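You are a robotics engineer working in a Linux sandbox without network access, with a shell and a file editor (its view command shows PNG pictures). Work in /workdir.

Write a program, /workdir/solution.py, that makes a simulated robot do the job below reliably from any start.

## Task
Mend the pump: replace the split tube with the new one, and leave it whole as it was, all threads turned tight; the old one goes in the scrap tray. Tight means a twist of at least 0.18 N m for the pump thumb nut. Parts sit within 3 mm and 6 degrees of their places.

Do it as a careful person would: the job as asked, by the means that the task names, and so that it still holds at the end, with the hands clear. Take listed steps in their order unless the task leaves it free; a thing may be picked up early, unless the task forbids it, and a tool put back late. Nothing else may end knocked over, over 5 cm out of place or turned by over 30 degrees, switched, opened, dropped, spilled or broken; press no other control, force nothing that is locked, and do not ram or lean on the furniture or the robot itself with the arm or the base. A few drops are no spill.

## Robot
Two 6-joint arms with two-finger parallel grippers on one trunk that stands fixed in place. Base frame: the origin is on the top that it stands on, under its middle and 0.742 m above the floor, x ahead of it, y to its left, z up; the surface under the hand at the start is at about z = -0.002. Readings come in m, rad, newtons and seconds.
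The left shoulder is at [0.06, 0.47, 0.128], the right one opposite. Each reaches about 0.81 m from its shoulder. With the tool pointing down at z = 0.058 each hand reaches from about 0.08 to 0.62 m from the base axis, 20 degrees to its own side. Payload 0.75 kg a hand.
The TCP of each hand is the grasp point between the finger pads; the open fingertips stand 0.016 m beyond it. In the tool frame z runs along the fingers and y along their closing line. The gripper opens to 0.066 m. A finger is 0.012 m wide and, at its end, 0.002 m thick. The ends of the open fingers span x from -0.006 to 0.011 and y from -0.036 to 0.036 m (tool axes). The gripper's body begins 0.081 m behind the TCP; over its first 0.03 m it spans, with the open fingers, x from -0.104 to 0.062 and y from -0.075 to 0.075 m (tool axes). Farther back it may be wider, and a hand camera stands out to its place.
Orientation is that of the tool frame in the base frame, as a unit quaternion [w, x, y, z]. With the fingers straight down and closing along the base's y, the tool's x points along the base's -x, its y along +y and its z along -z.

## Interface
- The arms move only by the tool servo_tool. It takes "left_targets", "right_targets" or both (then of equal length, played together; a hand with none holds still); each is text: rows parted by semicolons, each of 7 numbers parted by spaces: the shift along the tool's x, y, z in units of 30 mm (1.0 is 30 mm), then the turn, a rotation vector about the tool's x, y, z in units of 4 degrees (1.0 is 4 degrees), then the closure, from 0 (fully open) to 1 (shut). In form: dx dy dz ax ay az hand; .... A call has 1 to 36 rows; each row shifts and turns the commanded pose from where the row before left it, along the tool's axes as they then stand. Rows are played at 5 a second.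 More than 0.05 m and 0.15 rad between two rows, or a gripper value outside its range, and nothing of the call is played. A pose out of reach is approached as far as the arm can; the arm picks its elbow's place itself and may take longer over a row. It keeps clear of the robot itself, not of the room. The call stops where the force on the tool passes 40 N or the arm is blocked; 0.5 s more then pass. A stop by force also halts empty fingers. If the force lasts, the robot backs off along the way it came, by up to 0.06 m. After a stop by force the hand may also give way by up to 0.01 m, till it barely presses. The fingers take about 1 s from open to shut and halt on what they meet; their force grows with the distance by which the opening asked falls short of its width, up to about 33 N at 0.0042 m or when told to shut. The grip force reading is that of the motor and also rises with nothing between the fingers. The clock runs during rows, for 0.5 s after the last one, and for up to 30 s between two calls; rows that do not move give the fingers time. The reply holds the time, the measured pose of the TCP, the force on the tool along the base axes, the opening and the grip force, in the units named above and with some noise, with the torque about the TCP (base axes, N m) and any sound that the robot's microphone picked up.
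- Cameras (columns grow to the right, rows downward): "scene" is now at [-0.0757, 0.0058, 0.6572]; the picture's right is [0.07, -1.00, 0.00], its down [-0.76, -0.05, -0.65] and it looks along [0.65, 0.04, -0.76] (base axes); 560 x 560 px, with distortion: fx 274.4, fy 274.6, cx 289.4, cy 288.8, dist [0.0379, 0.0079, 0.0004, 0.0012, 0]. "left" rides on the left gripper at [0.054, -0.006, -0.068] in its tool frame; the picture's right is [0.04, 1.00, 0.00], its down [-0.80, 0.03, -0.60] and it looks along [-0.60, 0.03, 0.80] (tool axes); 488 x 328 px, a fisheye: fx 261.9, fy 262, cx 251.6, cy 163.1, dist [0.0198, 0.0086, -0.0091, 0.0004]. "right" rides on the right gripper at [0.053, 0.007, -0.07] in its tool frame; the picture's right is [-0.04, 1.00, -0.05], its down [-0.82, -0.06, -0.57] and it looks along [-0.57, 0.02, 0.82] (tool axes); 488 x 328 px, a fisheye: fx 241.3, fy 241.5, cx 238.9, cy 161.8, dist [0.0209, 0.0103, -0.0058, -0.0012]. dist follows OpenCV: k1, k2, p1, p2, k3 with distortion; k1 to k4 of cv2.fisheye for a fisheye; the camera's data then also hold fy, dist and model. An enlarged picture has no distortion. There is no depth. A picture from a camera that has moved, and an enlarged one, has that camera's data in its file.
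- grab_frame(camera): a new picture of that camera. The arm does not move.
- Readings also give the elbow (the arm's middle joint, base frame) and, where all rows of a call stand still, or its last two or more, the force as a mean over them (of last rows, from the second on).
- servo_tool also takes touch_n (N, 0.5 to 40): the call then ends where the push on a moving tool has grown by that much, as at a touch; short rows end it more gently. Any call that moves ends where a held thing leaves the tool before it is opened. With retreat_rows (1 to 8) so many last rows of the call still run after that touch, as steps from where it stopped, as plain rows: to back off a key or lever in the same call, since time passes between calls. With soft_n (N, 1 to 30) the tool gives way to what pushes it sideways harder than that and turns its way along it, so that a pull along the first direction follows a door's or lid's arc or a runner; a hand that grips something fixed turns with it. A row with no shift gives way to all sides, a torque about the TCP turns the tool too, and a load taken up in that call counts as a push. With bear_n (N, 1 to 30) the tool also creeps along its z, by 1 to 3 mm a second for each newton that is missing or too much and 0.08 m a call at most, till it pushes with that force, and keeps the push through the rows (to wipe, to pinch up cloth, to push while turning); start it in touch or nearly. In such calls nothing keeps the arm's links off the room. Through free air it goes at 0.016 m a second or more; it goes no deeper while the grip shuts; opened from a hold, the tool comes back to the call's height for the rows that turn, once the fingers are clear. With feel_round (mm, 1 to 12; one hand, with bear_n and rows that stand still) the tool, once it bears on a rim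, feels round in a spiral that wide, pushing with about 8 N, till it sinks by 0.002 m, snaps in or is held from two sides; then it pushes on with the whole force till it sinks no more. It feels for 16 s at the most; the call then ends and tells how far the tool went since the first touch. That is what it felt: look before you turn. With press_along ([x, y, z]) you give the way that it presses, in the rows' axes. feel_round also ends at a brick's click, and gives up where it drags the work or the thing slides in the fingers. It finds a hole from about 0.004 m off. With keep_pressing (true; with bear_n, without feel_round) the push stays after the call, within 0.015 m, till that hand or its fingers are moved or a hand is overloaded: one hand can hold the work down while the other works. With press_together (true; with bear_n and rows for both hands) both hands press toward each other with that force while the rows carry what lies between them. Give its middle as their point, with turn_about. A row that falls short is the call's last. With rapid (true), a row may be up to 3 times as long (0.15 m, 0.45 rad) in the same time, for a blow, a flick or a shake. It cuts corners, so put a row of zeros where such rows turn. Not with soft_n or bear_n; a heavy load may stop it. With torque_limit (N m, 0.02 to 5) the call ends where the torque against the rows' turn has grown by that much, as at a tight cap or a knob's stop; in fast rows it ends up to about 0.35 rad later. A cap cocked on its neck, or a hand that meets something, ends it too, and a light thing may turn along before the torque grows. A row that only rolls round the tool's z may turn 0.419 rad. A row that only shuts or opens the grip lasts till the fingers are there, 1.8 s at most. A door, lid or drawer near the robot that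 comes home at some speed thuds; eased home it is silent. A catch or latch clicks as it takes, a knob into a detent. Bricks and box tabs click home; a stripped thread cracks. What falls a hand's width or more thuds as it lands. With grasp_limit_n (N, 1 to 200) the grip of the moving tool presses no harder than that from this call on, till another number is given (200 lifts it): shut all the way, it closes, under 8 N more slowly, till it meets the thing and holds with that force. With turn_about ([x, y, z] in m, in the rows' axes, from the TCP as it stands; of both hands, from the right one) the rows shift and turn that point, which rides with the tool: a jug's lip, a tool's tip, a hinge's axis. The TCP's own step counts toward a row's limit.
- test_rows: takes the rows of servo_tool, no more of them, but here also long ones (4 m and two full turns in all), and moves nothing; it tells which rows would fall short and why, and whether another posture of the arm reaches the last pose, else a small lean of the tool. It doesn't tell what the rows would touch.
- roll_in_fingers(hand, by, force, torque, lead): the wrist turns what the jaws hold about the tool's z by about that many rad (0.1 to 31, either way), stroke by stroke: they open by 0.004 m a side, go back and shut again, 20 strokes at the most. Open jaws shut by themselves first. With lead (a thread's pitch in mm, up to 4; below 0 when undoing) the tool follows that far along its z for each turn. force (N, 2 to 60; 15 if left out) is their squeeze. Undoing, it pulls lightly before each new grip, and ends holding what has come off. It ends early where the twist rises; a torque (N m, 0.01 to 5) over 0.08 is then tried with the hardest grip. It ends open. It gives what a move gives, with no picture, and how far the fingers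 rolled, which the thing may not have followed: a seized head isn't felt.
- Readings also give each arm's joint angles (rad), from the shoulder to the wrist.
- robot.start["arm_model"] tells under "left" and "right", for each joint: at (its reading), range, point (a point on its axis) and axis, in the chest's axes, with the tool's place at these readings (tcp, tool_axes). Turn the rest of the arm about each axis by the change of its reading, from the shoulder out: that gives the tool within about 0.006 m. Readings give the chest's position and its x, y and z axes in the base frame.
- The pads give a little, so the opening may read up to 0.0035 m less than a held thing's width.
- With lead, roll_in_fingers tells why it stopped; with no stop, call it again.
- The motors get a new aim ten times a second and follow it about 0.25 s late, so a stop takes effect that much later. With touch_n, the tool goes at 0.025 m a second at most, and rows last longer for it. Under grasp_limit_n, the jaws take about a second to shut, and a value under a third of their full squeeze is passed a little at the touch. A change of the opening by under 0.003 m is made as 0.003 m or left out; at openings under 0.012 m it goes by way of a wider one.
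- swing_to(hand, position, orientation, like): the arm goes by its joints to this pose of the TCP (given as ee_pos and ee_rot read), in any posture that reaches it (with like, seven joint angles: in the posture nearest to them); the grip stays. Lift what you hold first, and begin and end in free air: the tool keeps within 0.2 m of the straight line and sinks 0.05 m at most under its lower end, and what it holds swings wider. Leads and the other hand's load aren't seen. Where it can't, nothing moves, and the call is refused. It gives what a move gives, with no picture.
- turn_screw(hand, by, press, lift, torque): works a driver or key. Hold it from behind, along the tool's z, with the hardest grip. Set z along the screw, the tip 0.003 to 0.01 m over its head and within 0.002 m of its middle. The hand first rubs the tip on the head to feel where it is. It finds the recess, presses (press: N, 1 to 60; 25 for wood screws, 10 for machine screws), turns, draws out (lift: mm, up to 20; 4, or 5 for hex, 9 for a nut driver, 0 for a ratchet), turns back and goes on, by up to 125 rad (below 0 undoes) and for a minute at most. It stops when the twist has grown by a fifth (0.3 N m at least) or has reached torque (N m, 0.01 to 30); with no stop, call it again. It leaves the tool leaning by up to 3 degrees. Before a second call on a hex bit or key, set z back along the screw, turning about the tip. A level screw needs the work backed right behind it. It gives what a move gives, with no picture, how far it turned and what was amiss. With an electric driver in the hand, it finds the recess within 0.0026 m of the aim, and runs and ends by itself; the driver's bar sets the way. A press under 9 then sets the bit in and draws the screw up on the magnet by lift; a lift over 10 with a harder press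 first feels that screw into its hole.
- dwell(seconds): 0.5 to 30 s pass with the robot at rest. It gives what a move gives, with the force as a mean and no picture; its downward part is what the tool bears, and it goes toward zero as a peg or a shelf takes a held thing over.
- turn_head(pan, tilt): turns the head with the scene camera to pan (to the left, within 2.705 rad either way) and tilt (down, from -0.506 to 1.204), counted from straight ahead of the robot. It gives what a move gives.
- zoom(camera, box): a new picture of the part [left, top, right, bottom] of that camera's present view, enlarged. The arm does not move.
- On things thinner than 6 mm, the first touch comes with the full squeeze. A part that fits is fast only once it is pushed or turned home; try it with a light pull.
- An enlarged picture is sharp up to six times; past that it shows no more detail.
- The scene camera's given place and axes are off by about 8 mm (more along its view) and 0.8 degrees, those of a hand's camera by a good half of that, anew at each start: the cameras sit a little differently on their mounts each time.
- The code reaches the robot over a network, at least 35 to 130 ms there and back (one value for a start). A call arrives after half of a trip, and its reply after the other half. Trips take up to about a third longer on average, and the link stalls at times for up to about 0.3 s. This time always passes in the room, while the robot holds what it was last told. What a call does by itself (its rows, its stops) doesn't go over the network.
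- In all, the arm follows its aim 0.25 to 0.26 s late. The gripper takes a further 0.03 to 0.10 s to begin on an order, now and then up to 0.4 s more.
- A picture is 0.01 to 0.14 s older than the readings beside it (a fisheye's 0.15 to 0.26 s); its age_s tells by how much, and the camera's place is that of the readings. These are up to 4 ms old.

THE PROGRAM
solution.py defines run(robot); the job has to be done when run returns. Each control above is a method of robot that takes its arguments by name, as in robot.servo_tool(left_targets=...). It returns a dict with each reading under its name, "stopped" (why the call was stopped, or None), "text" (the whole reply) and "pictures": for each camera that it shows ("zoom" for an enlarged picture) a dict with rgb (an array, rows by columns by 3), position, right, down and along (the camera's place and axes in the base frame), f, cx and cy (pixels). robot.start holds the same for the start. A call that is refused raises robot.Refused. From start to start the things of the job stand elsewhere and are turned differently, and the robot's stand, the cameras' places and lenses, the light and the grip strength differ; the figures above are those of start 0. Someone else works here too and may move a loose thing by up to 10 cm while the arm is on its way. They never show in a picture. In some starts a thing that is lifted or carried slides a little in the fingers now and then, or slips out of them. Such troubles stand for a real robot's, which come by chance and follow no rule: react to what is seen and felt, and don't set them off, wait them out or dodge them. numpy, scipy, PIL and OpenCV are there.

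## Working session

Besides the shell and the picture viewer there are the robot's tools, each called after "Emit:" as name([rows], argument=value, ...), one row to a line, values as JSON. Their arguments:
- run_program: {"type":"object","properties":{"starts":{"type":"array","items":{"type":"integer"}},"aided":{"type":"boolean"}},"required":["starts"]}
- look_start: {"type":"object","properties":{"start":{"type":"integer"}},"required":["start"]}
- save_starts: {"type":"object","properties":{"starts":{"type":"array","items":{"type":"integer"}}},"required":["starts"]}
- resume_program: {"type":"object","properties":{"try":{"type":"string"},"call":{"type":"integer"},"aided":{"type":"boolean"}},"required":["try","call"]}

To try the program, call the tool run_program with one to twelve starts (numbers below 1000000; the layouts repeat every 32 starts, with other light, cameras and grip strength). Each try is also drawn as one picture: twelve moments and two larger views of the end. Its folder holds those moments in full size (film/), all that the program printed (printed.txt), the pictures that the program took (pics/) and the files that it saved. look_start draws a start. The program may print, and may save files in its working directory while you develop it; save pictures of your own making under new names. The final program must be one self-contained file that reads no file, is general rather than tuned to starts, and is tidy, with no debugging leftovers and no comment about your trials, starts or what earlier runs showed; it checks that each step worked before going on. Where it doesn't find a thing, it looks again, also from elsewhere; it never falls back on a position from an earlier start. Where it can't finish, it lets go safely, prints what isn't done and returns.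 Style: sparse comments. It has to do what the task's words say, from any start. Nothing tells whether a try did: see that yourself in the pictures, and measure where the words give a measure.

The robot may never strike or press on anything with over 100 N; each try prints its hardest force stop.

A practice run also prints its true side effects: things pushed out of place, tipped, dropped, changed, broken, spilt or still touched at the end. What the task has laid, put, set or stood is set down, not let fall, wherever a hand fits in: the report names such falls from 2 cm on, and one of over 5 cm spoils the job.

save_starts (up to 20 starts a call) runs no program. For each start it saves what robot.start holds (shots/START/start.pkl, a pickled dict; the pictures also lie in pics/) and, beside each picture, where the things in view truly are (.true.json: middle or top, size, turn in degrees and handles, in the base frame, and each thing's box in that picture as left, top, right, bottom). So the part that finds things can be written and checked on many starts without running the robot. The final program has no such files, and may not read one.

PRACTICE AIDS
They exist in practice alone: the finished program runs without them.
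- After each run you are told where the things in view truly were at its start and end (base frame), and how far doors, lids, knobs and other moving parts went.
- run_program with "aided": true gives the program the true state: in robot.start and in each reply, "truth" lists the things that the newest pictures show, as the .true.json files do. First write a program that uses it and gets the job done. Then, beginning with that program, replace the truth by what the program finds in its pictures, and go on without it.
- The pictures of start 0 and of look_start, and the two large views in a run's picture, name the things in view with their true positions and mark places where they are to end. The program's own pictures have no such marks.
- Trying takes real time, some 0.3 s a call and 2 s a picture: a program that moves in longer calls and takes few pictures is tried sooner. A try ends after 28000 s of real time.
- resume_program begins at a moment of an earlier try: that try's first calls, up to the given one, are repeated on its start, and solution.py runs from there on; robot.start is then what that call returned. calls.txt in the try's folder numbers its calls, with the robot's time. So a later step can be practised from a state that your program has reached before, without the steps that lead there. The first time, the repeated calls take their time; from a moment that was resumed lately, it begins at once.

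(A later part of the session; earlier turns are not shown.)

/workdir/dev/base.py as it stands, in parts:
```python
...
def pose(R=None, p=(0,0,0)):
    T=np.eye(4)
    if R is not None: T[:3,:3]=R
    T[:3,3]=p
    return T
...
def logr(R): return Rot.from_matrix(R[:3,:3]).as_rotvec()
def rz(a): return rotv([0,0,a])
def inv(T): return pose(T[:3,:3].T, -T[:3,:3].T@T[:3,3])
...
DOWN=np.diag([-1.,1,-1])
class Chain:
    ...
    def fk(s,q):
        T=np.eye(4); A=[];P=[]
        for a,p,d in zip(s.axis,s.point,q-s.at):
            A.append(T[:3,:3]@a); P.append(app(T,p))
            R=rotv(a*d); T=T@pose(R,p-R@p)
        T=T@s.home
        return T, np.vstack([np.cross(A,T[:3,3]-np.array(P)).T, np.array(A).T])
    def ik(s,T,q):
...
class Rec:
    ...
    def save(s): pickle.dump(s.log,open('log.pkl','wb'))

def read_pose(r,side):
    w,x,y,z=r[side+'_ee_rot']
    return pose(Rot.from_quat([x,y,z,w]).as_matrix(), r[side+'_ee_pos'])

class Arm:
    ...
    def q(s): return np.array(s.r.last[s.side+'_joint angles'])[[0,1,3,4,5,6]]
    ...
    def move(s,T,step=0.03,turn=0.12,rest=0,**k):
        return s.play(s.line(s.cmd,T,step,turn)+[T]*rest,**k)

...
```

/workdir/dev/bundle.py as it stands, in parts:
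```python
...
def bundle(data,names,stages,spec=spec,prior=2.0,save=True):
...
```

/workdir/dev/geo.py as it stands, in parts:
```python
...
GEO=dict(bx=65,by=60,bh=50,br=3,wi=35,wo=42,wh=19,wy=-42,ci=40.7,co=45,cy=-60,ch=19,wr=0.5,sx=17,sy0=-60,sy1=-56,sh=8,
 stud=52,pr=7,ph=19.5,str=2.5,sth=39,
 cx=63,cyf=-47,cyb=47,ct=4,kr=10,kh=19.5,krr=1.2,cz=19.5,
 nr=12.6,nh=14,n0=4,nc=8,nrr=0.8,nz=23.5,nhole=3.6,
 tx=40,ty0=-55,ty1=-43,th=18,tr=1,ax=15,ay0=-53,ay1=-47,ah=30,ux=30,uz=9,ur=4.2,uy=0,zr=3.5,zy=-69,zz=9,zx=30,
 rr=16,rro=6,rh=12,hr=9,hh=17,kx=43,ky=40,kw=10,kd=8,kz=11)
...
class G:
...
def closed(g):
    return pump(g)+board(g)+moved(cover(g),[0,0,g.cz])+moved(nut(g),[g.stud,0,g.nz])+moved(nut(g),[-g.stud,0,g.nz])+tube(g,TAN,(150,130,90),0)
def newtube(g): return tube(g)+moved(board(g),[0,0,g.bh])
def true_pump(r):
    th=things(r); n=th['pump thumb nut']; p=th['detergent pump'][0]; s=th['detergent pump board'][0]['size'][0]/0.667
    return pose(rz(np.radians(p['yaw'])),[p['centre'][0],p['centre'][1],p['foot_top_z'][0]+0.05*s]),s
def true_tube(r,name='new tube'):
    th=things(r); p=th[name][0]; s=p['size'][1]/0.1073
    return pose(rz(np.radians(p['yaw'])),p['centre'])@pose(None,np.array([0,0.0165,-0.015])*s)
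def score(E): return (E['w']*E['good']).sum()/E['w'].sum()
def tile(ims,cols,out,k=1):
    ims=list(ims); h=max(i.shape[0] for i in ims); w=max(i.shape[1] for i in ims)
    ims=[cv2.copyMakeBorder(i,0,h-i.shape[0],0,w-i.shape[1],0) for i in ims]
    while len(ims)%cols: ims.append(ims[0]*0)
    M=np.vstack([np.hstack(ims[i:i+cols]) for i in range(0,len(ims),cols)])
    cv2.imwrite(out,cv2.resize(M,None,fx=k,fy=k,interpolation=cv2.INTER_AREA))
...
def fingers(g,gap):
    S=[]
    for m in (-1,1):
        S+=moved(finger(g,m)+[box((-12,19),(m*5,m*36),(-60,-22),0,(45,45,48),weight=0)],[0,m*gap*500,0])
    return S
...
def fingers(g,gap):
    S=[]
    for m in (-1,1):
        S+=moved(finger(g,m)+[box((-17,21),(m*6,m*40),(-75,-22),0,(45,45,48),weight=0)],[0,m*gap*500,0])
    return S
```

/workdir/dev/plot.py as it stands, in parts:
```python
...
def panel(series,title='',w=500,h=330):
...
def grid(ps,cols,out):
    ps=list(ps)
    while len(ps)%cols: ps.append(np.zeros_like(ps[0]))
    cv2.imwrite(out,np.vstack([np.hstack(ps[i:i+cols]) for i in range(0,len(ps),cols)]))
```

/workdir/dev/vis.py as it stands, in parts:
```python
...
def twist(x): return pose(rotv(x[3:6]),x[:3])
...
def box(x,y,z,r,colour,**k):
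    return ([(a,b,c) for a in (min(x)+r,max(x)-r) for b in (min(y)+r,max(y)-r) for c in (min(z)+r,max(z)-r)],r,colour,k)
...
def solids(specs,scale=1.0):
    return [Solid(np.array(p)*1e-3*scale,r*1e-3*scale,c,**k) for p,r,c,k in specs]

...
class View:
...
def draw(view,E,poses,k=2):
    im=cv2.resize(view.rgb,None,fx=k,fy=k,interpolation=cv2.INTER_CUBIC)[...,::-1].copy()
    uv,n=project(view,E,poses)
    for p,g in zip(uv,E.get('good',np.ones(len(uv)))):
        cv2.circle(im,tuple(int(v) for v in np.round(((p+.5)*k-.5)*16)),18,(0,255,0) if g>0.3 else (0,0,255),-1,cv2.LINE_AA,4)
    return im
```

View /tmp/a.png

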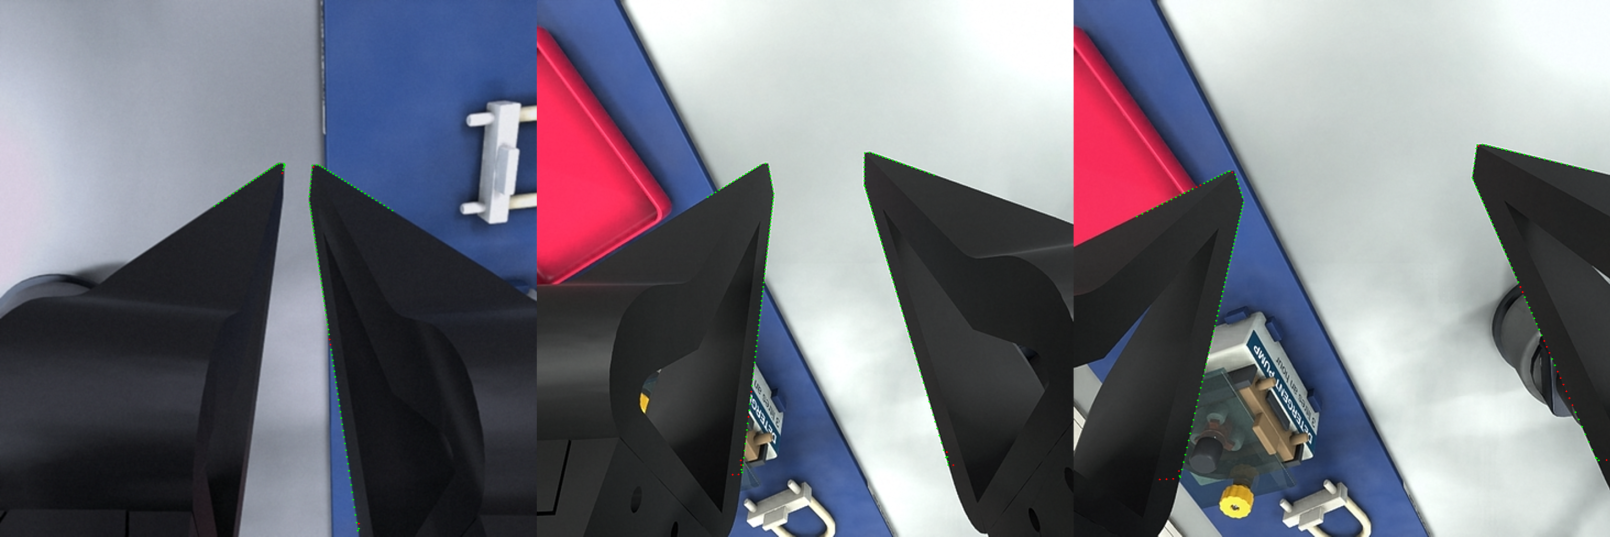

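```bash
cd /workdir/dev; cat > a6.py <<'EOF'
from bundle import *
GEO.update(wo=44.5,cy=-57.5,sy0=-58.5,sy1=-55.5)
g=G(GEO); data=[]
for run in ['005_start0']+[f'006_start{st}' for st in (0,2,5,6,8,15)]:
    log=pickle.load(open(f'../runs/{run}/log.pkl','rb')); last=log[0][2]; st=int(run.split('start')[1])
    Mt={d['id'][1]:d['T'] for d in []}
    fing={}
    for d in pickle.load(open('dfing.pkl','rb')):
        if d['id'][0]==st and d['gap']>0.06:
            v=View(d['p']); sig=np.r_[.0025,.0025,.005,[.004]*3]; place=lambda x:[inv(d['M']@twist(x*sig))]
            x,H,E=fit(v,[solids(fingers(g,d['gap']))],place,[0],6,search=40,grows=(.9,.95,1,1.05,1.1),stages=((16,3.),(10,2.0),(6,1.2),(3,0.7)))
            fing[d['id'][1]]=(place(x)[0],twist(x*sig))
    Tp,s=true_pump(last); Tt=true_tube(last); c=-1
    M={'closed':solids(closed(g),s),'newtube':solids(newtube(g),s)}; out=[]
    for i,(n,k,r) in enumerate(log):
        if n=='note' and 'kind' in k: kind=k['kind']
        if 'left_ee_pos' in r: last=r
        if n=='zoom':
            c+=1
            if run[:3]=='005':
                if c>21: break
                kind='newtube' if 1<=c<=6 else 'closed'
            if kind=='fingers': continue
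            try: Tp=true_pump(r)[0]
            except KeyError: pass
            try: Tt=true_tube(r)
            except KeyError: pass
            sd=k['camera']; p=r['pictures']['zoom']; v=View(p); W=Tt if kind=='newtube' else Tp
            extra=[] if sd=='scene' else [(solids(fingers(g,last[sd+'_finger_gap'])),fing[sd][0])]
            T0=inv(v.told@(fing[sd][1] if extra else np.eye(4)))@W; sig=np.r_[[.01]*3,[.06]*3]
            place=lambda x:[twist(x*sig)@T0]+[e[1] for e in extra]
            x,H,E=fit(v,[M[kind]]+[e[0] for e in extra],place,[0],6,search=0.16*v.f,turns=np.radians([-6,-3,0,3,6]),grows=(0.94,1,1.06),stages=((16,3.),(10,2.0),(6,1.2),(4,0.7)))
            out.append('%.2f'%score(E))
            if score(E)>0.28: data.append(dict(p=p,kind=kind,T=place(x)[0],s=s,id=(run,i),extra=extra,side=sd,W=W,r={a:b for a,b in last.items() if a not in('pictures','truth','text')},model=log[0][2]['arm_model']))
    print(run,*out)
st=[(8,1.2)]*3+[(5,.7)]*3+[(3,.7)]*3
bundle([d for d in data if d['kind']=='newtube'],'ty0 ty1 th tr ax ay0 ay1 ah ux uz ur zr zy zz zx'.split(),st)
bundle([d for d in data if d['kind']=='closed'],'bx by bh br wi wo wh wy ci co cy ch sx sy0 sy1 sh pr cx cyf cyb ct kr kh cz nr nh n0'.split(),st)
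for d in data: d.pop('v')
pickle.dump(data,open('d006.pkl','wb'))
EOF
time python3 a6.py
```

```text
005_start0 0.57 0.69 0.52 0.60 0.57 0.56 0.64 0.56 0.48 0.30 0.53 0.45 0.42 0.40 0.41 0.38 0.57 0.44 0.40 0.38 0.18 0.51
006_start0 0.58 0.69 0.52 0.54 0.42 0.67 0.56 0.55 0.58 0.70 0.65 0.56 0.55 0.57 0.51 0.63 0.52 0.48 0.46
006_start2 0.62 0.65 0.48 0.54 0.45 0.60 0.64 0.57 0.57 0.61 0.58 0.62 0.49 0.55 0.47 0.62 0.59 0.56 0.53
006_start5 0.62 0.63 0.50 0.45 0.56 0.55 0.52 0.32 0.44 0.69 0.54 0.55 0.52 0.58 0.70 0.67 0.65 0.57 0.54
006_start6 0.57 0.59 0.53 0.59 0.55 0.64 0.54 0.58 0.53 0.74 0.71 0.66 0.50 0.51 0.50 0.65 0.69 0.56 0.55
006_start8 0.58 0.62 0.53 0.52 0.51 0.65 0.65 0.54 0.52 0.64 0.64 0.68 0.45 0.59 0.49 0.65 0.59 0.48 0.51
006_start15 0.53 0.64 0.47 0.49 0.42 0.59 0.59 0.57 0.54 0.57 0.59 0.61 0.58 0.54 0.47 0.63 0.57 0.58 0.61
8 score 0.633 step 3.79; 8 score 0.790 step 1.08; 8 score 0.805 step 0.72; 5 score 0.873 step 0.28; 5 score 0.897 step 0.10; 5 score 0.904 step 0.06; 3 score 0.908 step 0.07; 3 score 0.907 step 0.04; 3 score 0.908 step 0.03; 
ty0=-55.91(0.08) ty1=-42.74(0.08) th=16.32(0.13) tr=0.55(0.14) ax=14.82(0.06) ay0=-55.92(0.10) ay1=-49.25(0.10) ah=30.37(0.15) ux=30.71(0.04) uz=4.22(0.14) ur=4.56(0.01) zr=3.70(0.03) zy=-70.55(0.11) zz=6.87(0.14) zx=30.70(0.04)
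8 score 0.515 step 3.05; 8 score 0.611 step 0.58; 8 score 0.639 step 0.38; 5 score 0.661 step 0.36; 5 score 0.669 step 0.38; 5 score 0.670 step 0.23; 3 score 0.671 step 0.30; 3 score 0.662 step 1.04; 3 score 0.649 step 1.81; 
bx=65.86(0.08) by=61.58(0.07) bh=48.58(0.67) br=6.61(0.30) wi=34.20(0.06) wo=43.91(0.03) wh=18.62(0.07) wy=-43.19(0.04) ci=39.63(0.04) co=46.47(0.03) cy=-58.95(0.04) ch=18.20(0.06) sx=18.59(0.08) sy0=-59.01(0.04) sy1=-55.39(0.11) sh=8.53(0.12) pr=8.27(0.06) cx=63.32(0.02) cyf=-47.37(0.02) cyb=46.59(0.03) ct=3.64(0.06) kr=10.78(0.02) kh=19.80(0.10) cz=19.20(0.06) nr=12.95(0.01) nh=13.87(0.05) n0=4.46(0.07)
real	0m42.049s
user	0m50.550s
sys	0m0.415s
```

```bash
cd /workdir/dev; cat >> geo.py <<'EOF'
for k,v in dict(lz0=-6,lz1=-22,lx=64).items(): GEO.setdefault(k,v)
_pump=pump
def pump(g):
    S=_pump(g)+[box((-g.lx,g.lx),(-g.by-0.2,-g.by+3),(g.lz0,g.lz1),0,(30,85,130),name='label')]
    return S
EOF
cat > a7.py <<'EOF'
from bundle import *
data=pickle.load(open('d006.pkl','rb'))
GEO.update(bx=65,by=60,bh=50,br=3)
st=[(8,1.2)]*2+[(5,.7)]*2+[(3,.7)]*3
bundle([d for d in data if d['kind']=='closed'],'bx by wi wo wh wy ci co cy ch sx sy0 sy1 sh pr cx cyf cyb ct kr kh cz nr nh n0 lz0 lz1'.split(),st)
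bundle([d for d in data if d['kind']=='newtube'],'ty0 ty1 th ax ay0 ay1 ah ux uz ur zr zy zz zx'.split(),st[-2:])
tile([draw(d['v'],d['E'],[d['T']]) for d in (data[0],data[4],data[5],data[10],data[12],data[18])],3,'/tmp/a.png',0.62)
for d in data: d.pop('v')
pickle.dump(data,open('d006.pkl','wb'))
EOF
time python3 a7.py
```

```text
8 score 0.620 step 0.35; 8 score 0.649 step 0.46; 5 score 0.674 step 1.24; 5 score 0.675 step 1.29; 3 score 0.682 step 0.17; 3 score 0.682 step 0.06; 3 score 0.682 step 0.05; 
bx=65.19(0.02) by=60.42(0.03) wi=33.95(0.06) wo=43.80(0.03) wh=18.74(0.06) wy=-43.21(0.04) ci=39.61(0.03) co=46.49(0.03) cy=-59.03(0.04) ch=18.12(0.05) sx=18.62(0.08) sy0=-59.04(0.04) sy1=-55.51(0.09) sh=8.44(0.10) pr=8.30(0.05) cx=63.30(0.02) cyf=-47.39(0.02) cyb=46.47(0.03) ct=3.82(0.06) kr=10.80(0.02) kh=19.85(0.10) cz=19.08(0.06) nr=12.94(0.01) nh=13.89(0.04) n0=4.45(0.06) lz0=-8.05(0.09) lz1=-21.52(0.09)
3 score 0.909 step 0.02; 3 score 0.907 step 0.01; 
ty0=-55.92(0.08) ty1=-42.76(0.07) th=16.32(0.11) ax=14.82(0.06) ay0=-55.93(0.10) ay1=-49.27(0.09) ah=30.37(0.13) ux=30.71(0.03) uz=4.20(0.13) ur=4.56(0.01) zr=3.70(0.03) zy=-70.57(0.10) zz=6.85(0.13) zx=30.71(0.04)
real	0m19.065s
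user	0m25.996s
sys	0m0.267s
```

View /tmp/a.png

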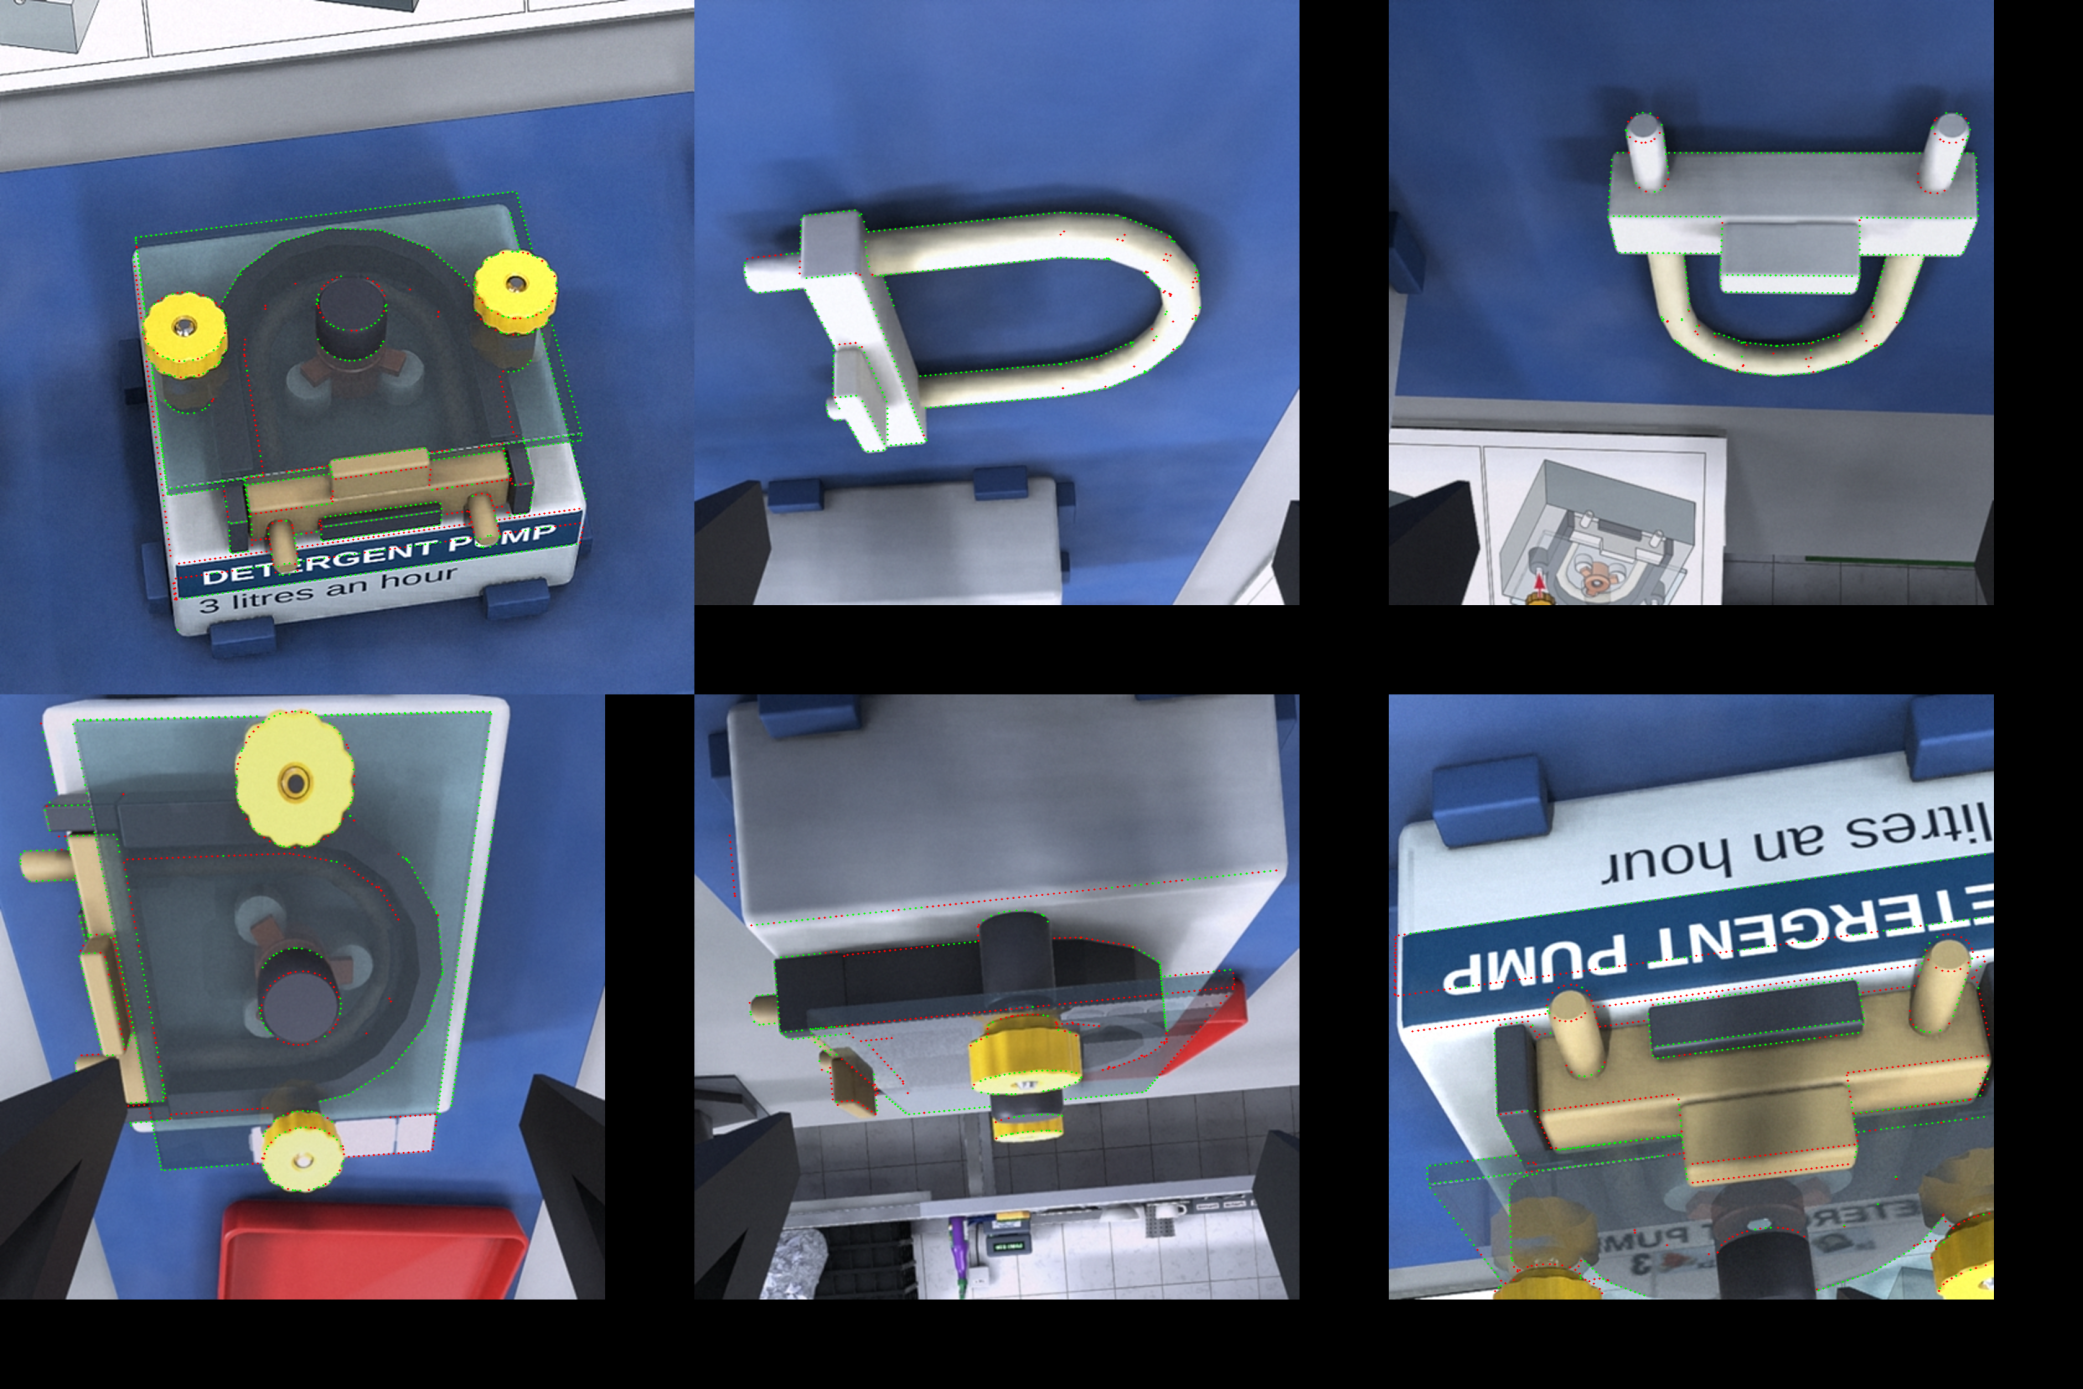

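```bash
cd /workdir/dev; cat > a7.py <<'EOF'
from bundle import *
data=pickle.load(open('d006.pkl','rb'))
if GEO['tx']==40:
    for n in 'tx ty0 ty1 th ax ay0 ay1 ah ux uz ur zr zy zz zx'.split(): GEO[n]*=30/30.71
    for d in data:
        if d['kind']=='newtube': d['T'][:3,3]*=30/30.71
GEO.update(lz0=-4,lx=62)
st=[(8,1.2)]*2+[(5,.7)]*2+[(3,.7)]*3
bundle([d for d in data if d['kind']=='closed'],'bx by wi wo wh wy ci co cy ch sx sy0 sy1 sh pr cx cyf cyb ct kr kh cz nr nh n0 lz0 lz1 lx'.split(),st)
for d in data: d.pop('v',None)
pickle.dump(data,open('d006.pkl','wb'))
bundle([d for d in data if d['kind']=='closed'],'tx ty0 ty1 th ax ay0 ay1 ah zr zy zz zx'.split(),st,save=False)
EOF
python3 a7.py | grep -v score
cat > a8.py <<'EOF'
from bundle import *
from scipy.optimize import least_squares
np.set_printoptions(precision=1,suppress=True,linewidth=170)
data=pickle.load(open('d006.pkl','rb')); U=np.r_[[1e3]*3,[57.3]*3]
for runs in (['005_start0','006_start0'],['006_start2'],['006_start6'],['006_start8'],['006_start15']):
  for sd in ('left','right'):
    D=[d for d in data if d['id'][0] in runs and d['side']==sd and d['kind']=='closed' and score(d['E'])>0.5]
    ch=Chain(D[0]['model'][sd],np.array([0,0,0.128]))
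    for d in D:
        d['read']=read_pose(d['r'],sd); d['q']=ch.ik(d['read'],np.array(d['r'][sd+'_joint angles'])[[0,1,3,4,5,6]])
        d['tool']=inv(d['T'])@d['extra'][0][1]
    def err(A,B): return np.r_[A[:3,3]-B[:3,3],logr(A[:3,:3]@B[:3,:3].T)]*U
    def res(x): return np.array([err(d['W']@twist(x[6:12]/U)@d['tool'],ch.fk(d['q']+x[:6]/57.3)[0]) for d in D])
    r=least_squares(lambda x:np.r_[(res(x)/[1,1,1,.3,.3,.3]).ravel(),x[:6]/3,x[6:9]/1,x[9:]/.3],np.zeros(12),loss='soft_l1')
    e0=res(np.zeros(12))
    print(runs[-1],sd,len(D),'raw mean',e0.mean(0),'sd',e0.std(0),'\n    offs',r.x[:6],r.x[6:],'res',res(r.x).std(0))
    if len(runs)==2 and sd=='left': print(np.c_[e0,res(r.x)])
EOF
python3 a8.py
```

```text
bx=64.23(0.02) by=59.40(0.03) wi=33.55(0.06) wo=43.32(0.03) wh=17.96(0.06) wy=-42.44(0.04) ci=39.30(0.04) co=45.85(0.03) cy=-57.99(0.04) ch=17.58(0.05) sx=18.31(0.07) sy0=-58.15(0.04) sy1=-54.63(0.09) sh=8.04(0.09) pr=7.93(0.06) cx=62.54(0.02) cyf=-46.48(0.02) cyb=45.88(0.03) ct=3.80(0.06) kr=10.69(0.02) kh=19.46(0.09) cz=18.30(0.05) nr=12.78(0.01) nh=12.53(0.04) n0=3.02(0.06) lz0=-1.51(0.06) lz1=-21.63(0.08) lx=62.06(0.08)
tx=39.25(0.03) ty0=-54.77(0.02) ty1=-42.22(0.02) th=16.61(0.04) ax=14.61(0.04) ay0=-54.73(0.03) ay1=-48.73(0.03) ah=30.36(0.05) zr=3.45(0.02) zy=-69.36(0.05) zz=7.10(0.06) zx=30.33(0.03)
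006_start0 left 15 raw mean [-3.4 -7.7 -3.1  0.  -3.9 -2.2] sd [2.  1.1 2.4 1.5 0.5 0.6] 
    offs [ 1.7  0.5 -0.4 -2.8 -1.8 -1.8] [ 0.3  0.5  0.5 -0.4  0.6 -1.1] res [0.9 1.2 2.3 0.6 0.5 0.1]
[[-2.  -9.8  2.8 -2.3 -4.3 -0.7  2.2 -1.7  8.9 -1.6 -0.9 -0. ]
 [-2.8 -8.6 -3.9  0.  -3.3 -2.3 -0.4 -0.1 -1.4  0.6  0.4  0.1]
 [-4.7 -7.9 -2.1 -1.1 -5.5 -2.5 -2.3  0.6  0.5 -0.7 -1.8 -0.1]
 [-1.7 -8.  -3.  -0.3 -3.6 -2.2  0.7  0.5 -0.5  0.1  0.1  0.1]
 [-2.2 -8.2 -3.2 -0.3 -3.8 -2.2  0.2  0.3 -0.7  0.2 -0.2  0.1]
 [-8.  -5.4 -7.7  3.3 -4.2 -1.7 -0.3 -2.   0.1  1.  -0.1  0.2]
 [-7.6 -6.1 -8.1  3.1 -4.1 -2.   0.1 -2.8 -0.3  0.9  0.  -0.1]
 [-5.5 -8.4 -0.7  1.7 -4.4 -1.9  1.  -2.4  0.8  0.3  0.3  0. ]
 [-1.8 -7.5 -3.6 -0.6 -3.8 -2.4  0.1  0.7 -0.8 -0.2 -0.1  0.1]
 [-2.8 -6.7 -3.2 -0.5 -3.7 -2.1 -0.6  1.1 -0.5 -0.3 -0.   0.1]
 [-2.2 -7.8 -2.8 -0.2 -3.7 -2.9 -0.5  0.3  0.   0.  -0.  -0.2]
 [-3.3 -6.7 -2.8 -0.6 -3.3 -1.5 -0.2  0.6  0.  -0.3  0.3  0. ]
 [-2.1 -8.2 -1.9 -0.4 -3.3 -2.9 -0.5 -0.2  0.9 -0.2  0.4 -0.1]
 [-2.2 -8.  -2.8 -0.5 -3.7 -2.6 -0.1  0.7 -0.  -0.  -0.   0.1]
 [-1.8 -8.9 -3.1 -0.9 -4.1 -2.9  0.2  0.1 -0.1 -0.3 -0.4 -0. ]]
006_start0 right 11 raw mean [-1.2 -5.3 -1.5  3.3  5.3 -2.4] sd [2.2 4.7 8.3 1.5 0.7 1.6] 
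    offs [-2.3 -0.6  1.2  6.3 -0.2  0.3] [ 0.   0.1  0.3 -0.3 -0.5  0.1] res [0.8 1.3 3.9 0.9 0.5 0.2]
006_start2 left 7 raw mean [-1.1  0.2 -2.7 -0.  -0.4  4.7] sd [0.4 0.5 0.6 0.3 0.4 0. ] 
    offs [ 0.2  0.4 -0.2 -0.3  0.1  4.9] [ 0.2  0.1  0.3 -0.1  0.5 -0. ] res [0.3 0.4 0.6 0.3 0.4 0.1]
006_start2 right 7 raw mean [-1.9  3.  -3.7  0.9  0.1 -0.3] sd [0.4 0.5 0.5 0.2 0.3 0.1] 
    offs [ 0.1  0.2  0.4  0.5 -1.   0.4] [ 0.  -0.1  0.3 -0.2 -0.1 -0. ] res [0.5 0.5 0.5 0.2 0.3 0.1]
006_start6 left 7 raw mean [-3.4 -3.6 -3.8 -2.1  1.  -0.7] sd [0.3 0.6 0.5 0.2 0.1 0.2] 
    offs [-0.1  0.2  0.2  1.6 -1.2 -0.9] [ 0.2  0.1  0.3 -0.1  0.8 -0. ] res [0.3 0.4 0.6 0.2 0.1 0.1]
006_start6 right 7 raw mean [-3.6  4.7  0.9  3.   1.3 -3. ] sd [0.3 1.1 0.6 0.3 0.2 0.3] 
    offs [-0.2 -0.3  0.1  2.  -1.5  2.6] [-0.1  0.2  0.3 -0.  -0.8  0.1] res [0.4 0.7 0.6 0.3 0.3 0.1]
006_start8 left 7 raw mean [ 2.   5.8 -2.3  0.7  0.9  9.1] sd [0.7 0.7 0.8 0.3 0.3 0.1] 
    offs [-0.7  0.2 -0.   0.6  1.1  8.3] [ 0.1  0.   0.3 -0.1  0.4 -0. ] res [0.5 0.6 0.7 0.3 0.3 0.1]
006_start8 right 7 raw mean [-0.4  2.1 -5.1 -0.1 -1.1  0.7] sd [0.7 0.7 0.8 0.3 0.2 0.1] 
    offs [ 0.5  0.4  0.3 -0.8 -0.8 -0. ] [ 0.  -0.1  0.3 -0.3 -0.1 -0.1] res [0.7 0.7 0.8 0.3 0.2 0.1]
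006_start15 left 7 raw mean [-6.3 -2.3 -2.9 -2.6  2.3  0.9] sd [0.5 0.8 0.7 0.2 0.3 0.5] 
    offs [-0.4 -0.1  0.7  3.1 -1.3  0.4] [ 0.4  0.   0.3 -0.1  0.9 -0. ] res [0.3 0.7 0.7 0.2 0.4 0.1]
006_start15 right 7 raw mean [ 0.1  1.2 -5.9 -0.1 -1.2  1.4] sd [0.5 0.5 0.8 0.3 0.2 0.1] 
    offs [ 0.4  0.4  0.5 -0.9 -0.9 -0.9] [ 0.1 -0.   0.2 -0.4 -0.1 -0. ] res [0.5 0.6 0.7 0.3 0.2 0.1]
```

```bash
cd /workdir/dev; cat > t4.py <<'EOF'
def run(robot):
    R=Rec(robot)
    try:
        L=Arm(R,'left'); Q=Arm(R,'right')
        Q.move(pose(DOWN,[0.3,-0.3,0.25]))
        T0=pose(rz(-0.5)@DOWN,[0.28,0.03,0.17])
        L.move(T0)
        q0=L.chain.ik(T0,L.q())
        u=np.r_[np.arange(0,16),np.arange(16,-20,-1),np.arange(-20,16)]
        for k in u:
            L.move(L.chain.fk(q0+k*np.array([1,1.6,1.4,1,1,1])*1e-3)[0])
    finally: R.save()
EOF
cat base.py t4.py > ../solution.py
cat > a1.py <<'EOF'
from base import *; from plot import *
import sys
ps=[]
for run in sys.argv[1:]:
    log=pickle.load(open(f'../runs/{run}/log.pkl','rb'))
    st=log[0][2]; ch=Chain(st['arm_model']['left'],np.array(st['chest position']))
    D=[]
    for i,(n,k,r) in enumerate(log):
        if n=='note' and k['side']=='left':
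            r=log[i-1][2]; qr=np.array(r['left_joint angles'])[[0,1,3,4,5,6]]
            qc=ch.ik(k['cmd'],qr); qm=ch.ik(read_pose(r,'left'),qr); J=ch.fk(qm)[1]
            W=J.T@np.diag(1/np.r_[[1e-4]*3,[6e-4]*3]**2)@J
            qm=np.linalg.solve(W+np.eye(6)/6e-4**2,W@qm+qr/6e-4**2)
            tau=J.T@np.r_[r['left_wrist_force'],r['left_torque']]
            D.append((qc,qm,qr,tau))
    D=np.array(D)
    for j in range(6):
        m=D[0,0,j]
        ps.append(panel([((D[:,0,j]-m)*1e3,(D[:,1,j]-m)*1e3,1),((D[:,0,j]-m)*1e3,(D[:,2,j]-m)*1e3)],f'j{j} cmd vs meas',w=420,h=280))
grid(ps,3,'/tmp/a.png')
EOF
```

```text
(no output)
```

Emit:
run_program(starts=[0,8], aided=true)

```text
start 0: the program ran to its end; ended at 78 s after 90 calls; force stops 0; side effects: none; picture: runs/007_start0/film.png
truly, at the start (base frame, m): pump rotor middle [0.316, 0.021, 0.068], turned -77.0 degrees; new tube middle [0.318, 0.197, 0.024], turned -75.0 degrees; pump cover middle [0.312, 0.02, 0.088], turned -77.0 degrees; pump thumb nut middle [0.3, 0.071, 0.09], turned -77.0 degrees; pump thumb nut middle [0.324, -0.03, 0.091], turned 3.0 degrees; split tube middle [0.296, 0.017, 0.075], turned -77.0 degrees; scrap tray top [0.396, -0.193, 0.013], turned 95.0 degrees; detergent pump middle [0.312, 0.021, 0.053], turned -77.0 degrees; scrap tray middle [0.396, -0.193, 0.021], turned 95.0 degrees; detergent pump board middle [0.33, 0.025, 0.009], turned -77.0 degrees; detergent pump leaflet middle [0.597, 0.032, 0.13], turned -77.0 degrees
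truly, at the end (base frame, m): pump rotor middle [0.316, 0.021, 0.068], turned -77.0 degrees; new tube middle [0.318, 0.197, 0.024], turned -75.0 degrees; pump cover middle [0.312, 0.02, 0.088], turned -77.0 degrees; pump thumb nut middle [0.3, 0.071, 0.09], turned -77.0 degrees; pump thumb nut middle [0.324, -0.03, 0.091], turned 3.0 degrees; split tube middle [0.296, 0.017, 0.075], turned -77.0 degrees; scrap tray top [0.396, -0.193, 0.013], turned 95.0 degrees; detergent pump middle [0.312, 0.021, 0.053], turned -77.0 degrees; detergent pump board middle [0.33, 0.025, 0.009], turned -77.0 degrees; scrap tray middle [0.396, -0.193, 0.021], turned 95.0 degrees; detergent pump leaflet middle [0.597, 0.032, 0.13], turned -77.0 degrees

start 8: the program ran to its end; ended at 71 s after 90 calls; force stops 0; side effects: none; picture: runs/007_start8/film.png
truly, at the start (base frame, m): pump rotor middle [0.252, -0.014, 0.071], turned -76.0 degrees; new tube middle [0.215, 0.101, 0.024], turned 115.0 degrees; pump cover middle [0.248, -0.016, 0.092], turned -76.0 degrees; pump thumb nut middle [0.235, 0.038, 0.095], turned 78.0 degrees; pump thumb nut middle [0.261, -0.069, 0.096], turned 140.0 degrees; split tube middle [0.231, -0.02, 0.078], turned -76.0 degrees; scrap tray top [0.32, -0.274, 0.012], turned 99.0 degrees; detergent pump middle [0.248, -0.015, 0.055], turned -76.0 degrees; scrap tray middle [0.32, -0.274, 0.021], turned 99.0 degrees; detergent pump board middle [0.267, -0.011, 0.008], turned -76.0 degrees; detergent pump leaflet middle [0.54, -0.026, 0.129], turned -76.0 degrees
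truly, at the end (base frame, m): pump rotor middle [0.252, -0.014, 0.071], turned -76.0 degrees; new tube middle [0.215, 0.101, 0.024], turned 115.0 degrees; pump cover middle [0.248, -0.016, 0.092], turned -76.0 degrees; pump thumb nut middle [0.235, 0.038, 0.095], turned 78.0 degrees; pump thumb nut middle [0.261, -0.069, 0.096], turned 140.0 degrees; split tube middle [0.231, -0.02, 0.078], turned -76.0 degrees; scrap tray top [0.32, -0.274, 0.012], turned 99.0 degrees; detergent pump middle [0.248, -0.015, 0.055], turned -76.0 degrees; detergent pump board middle [0.267, -0.011, 0.008], turned -76.0 degrees; scrap tray middle [0.32, -0.274, 0.021], turned 99.0 degrees; detergent pump leaflet middle [0.54, -0.026, 0.129], turned -76.0 degrees
```

```bash
cd /workdir/dev; python3 a1.py 007_start0 007_start8
```

```text
(no output)
```

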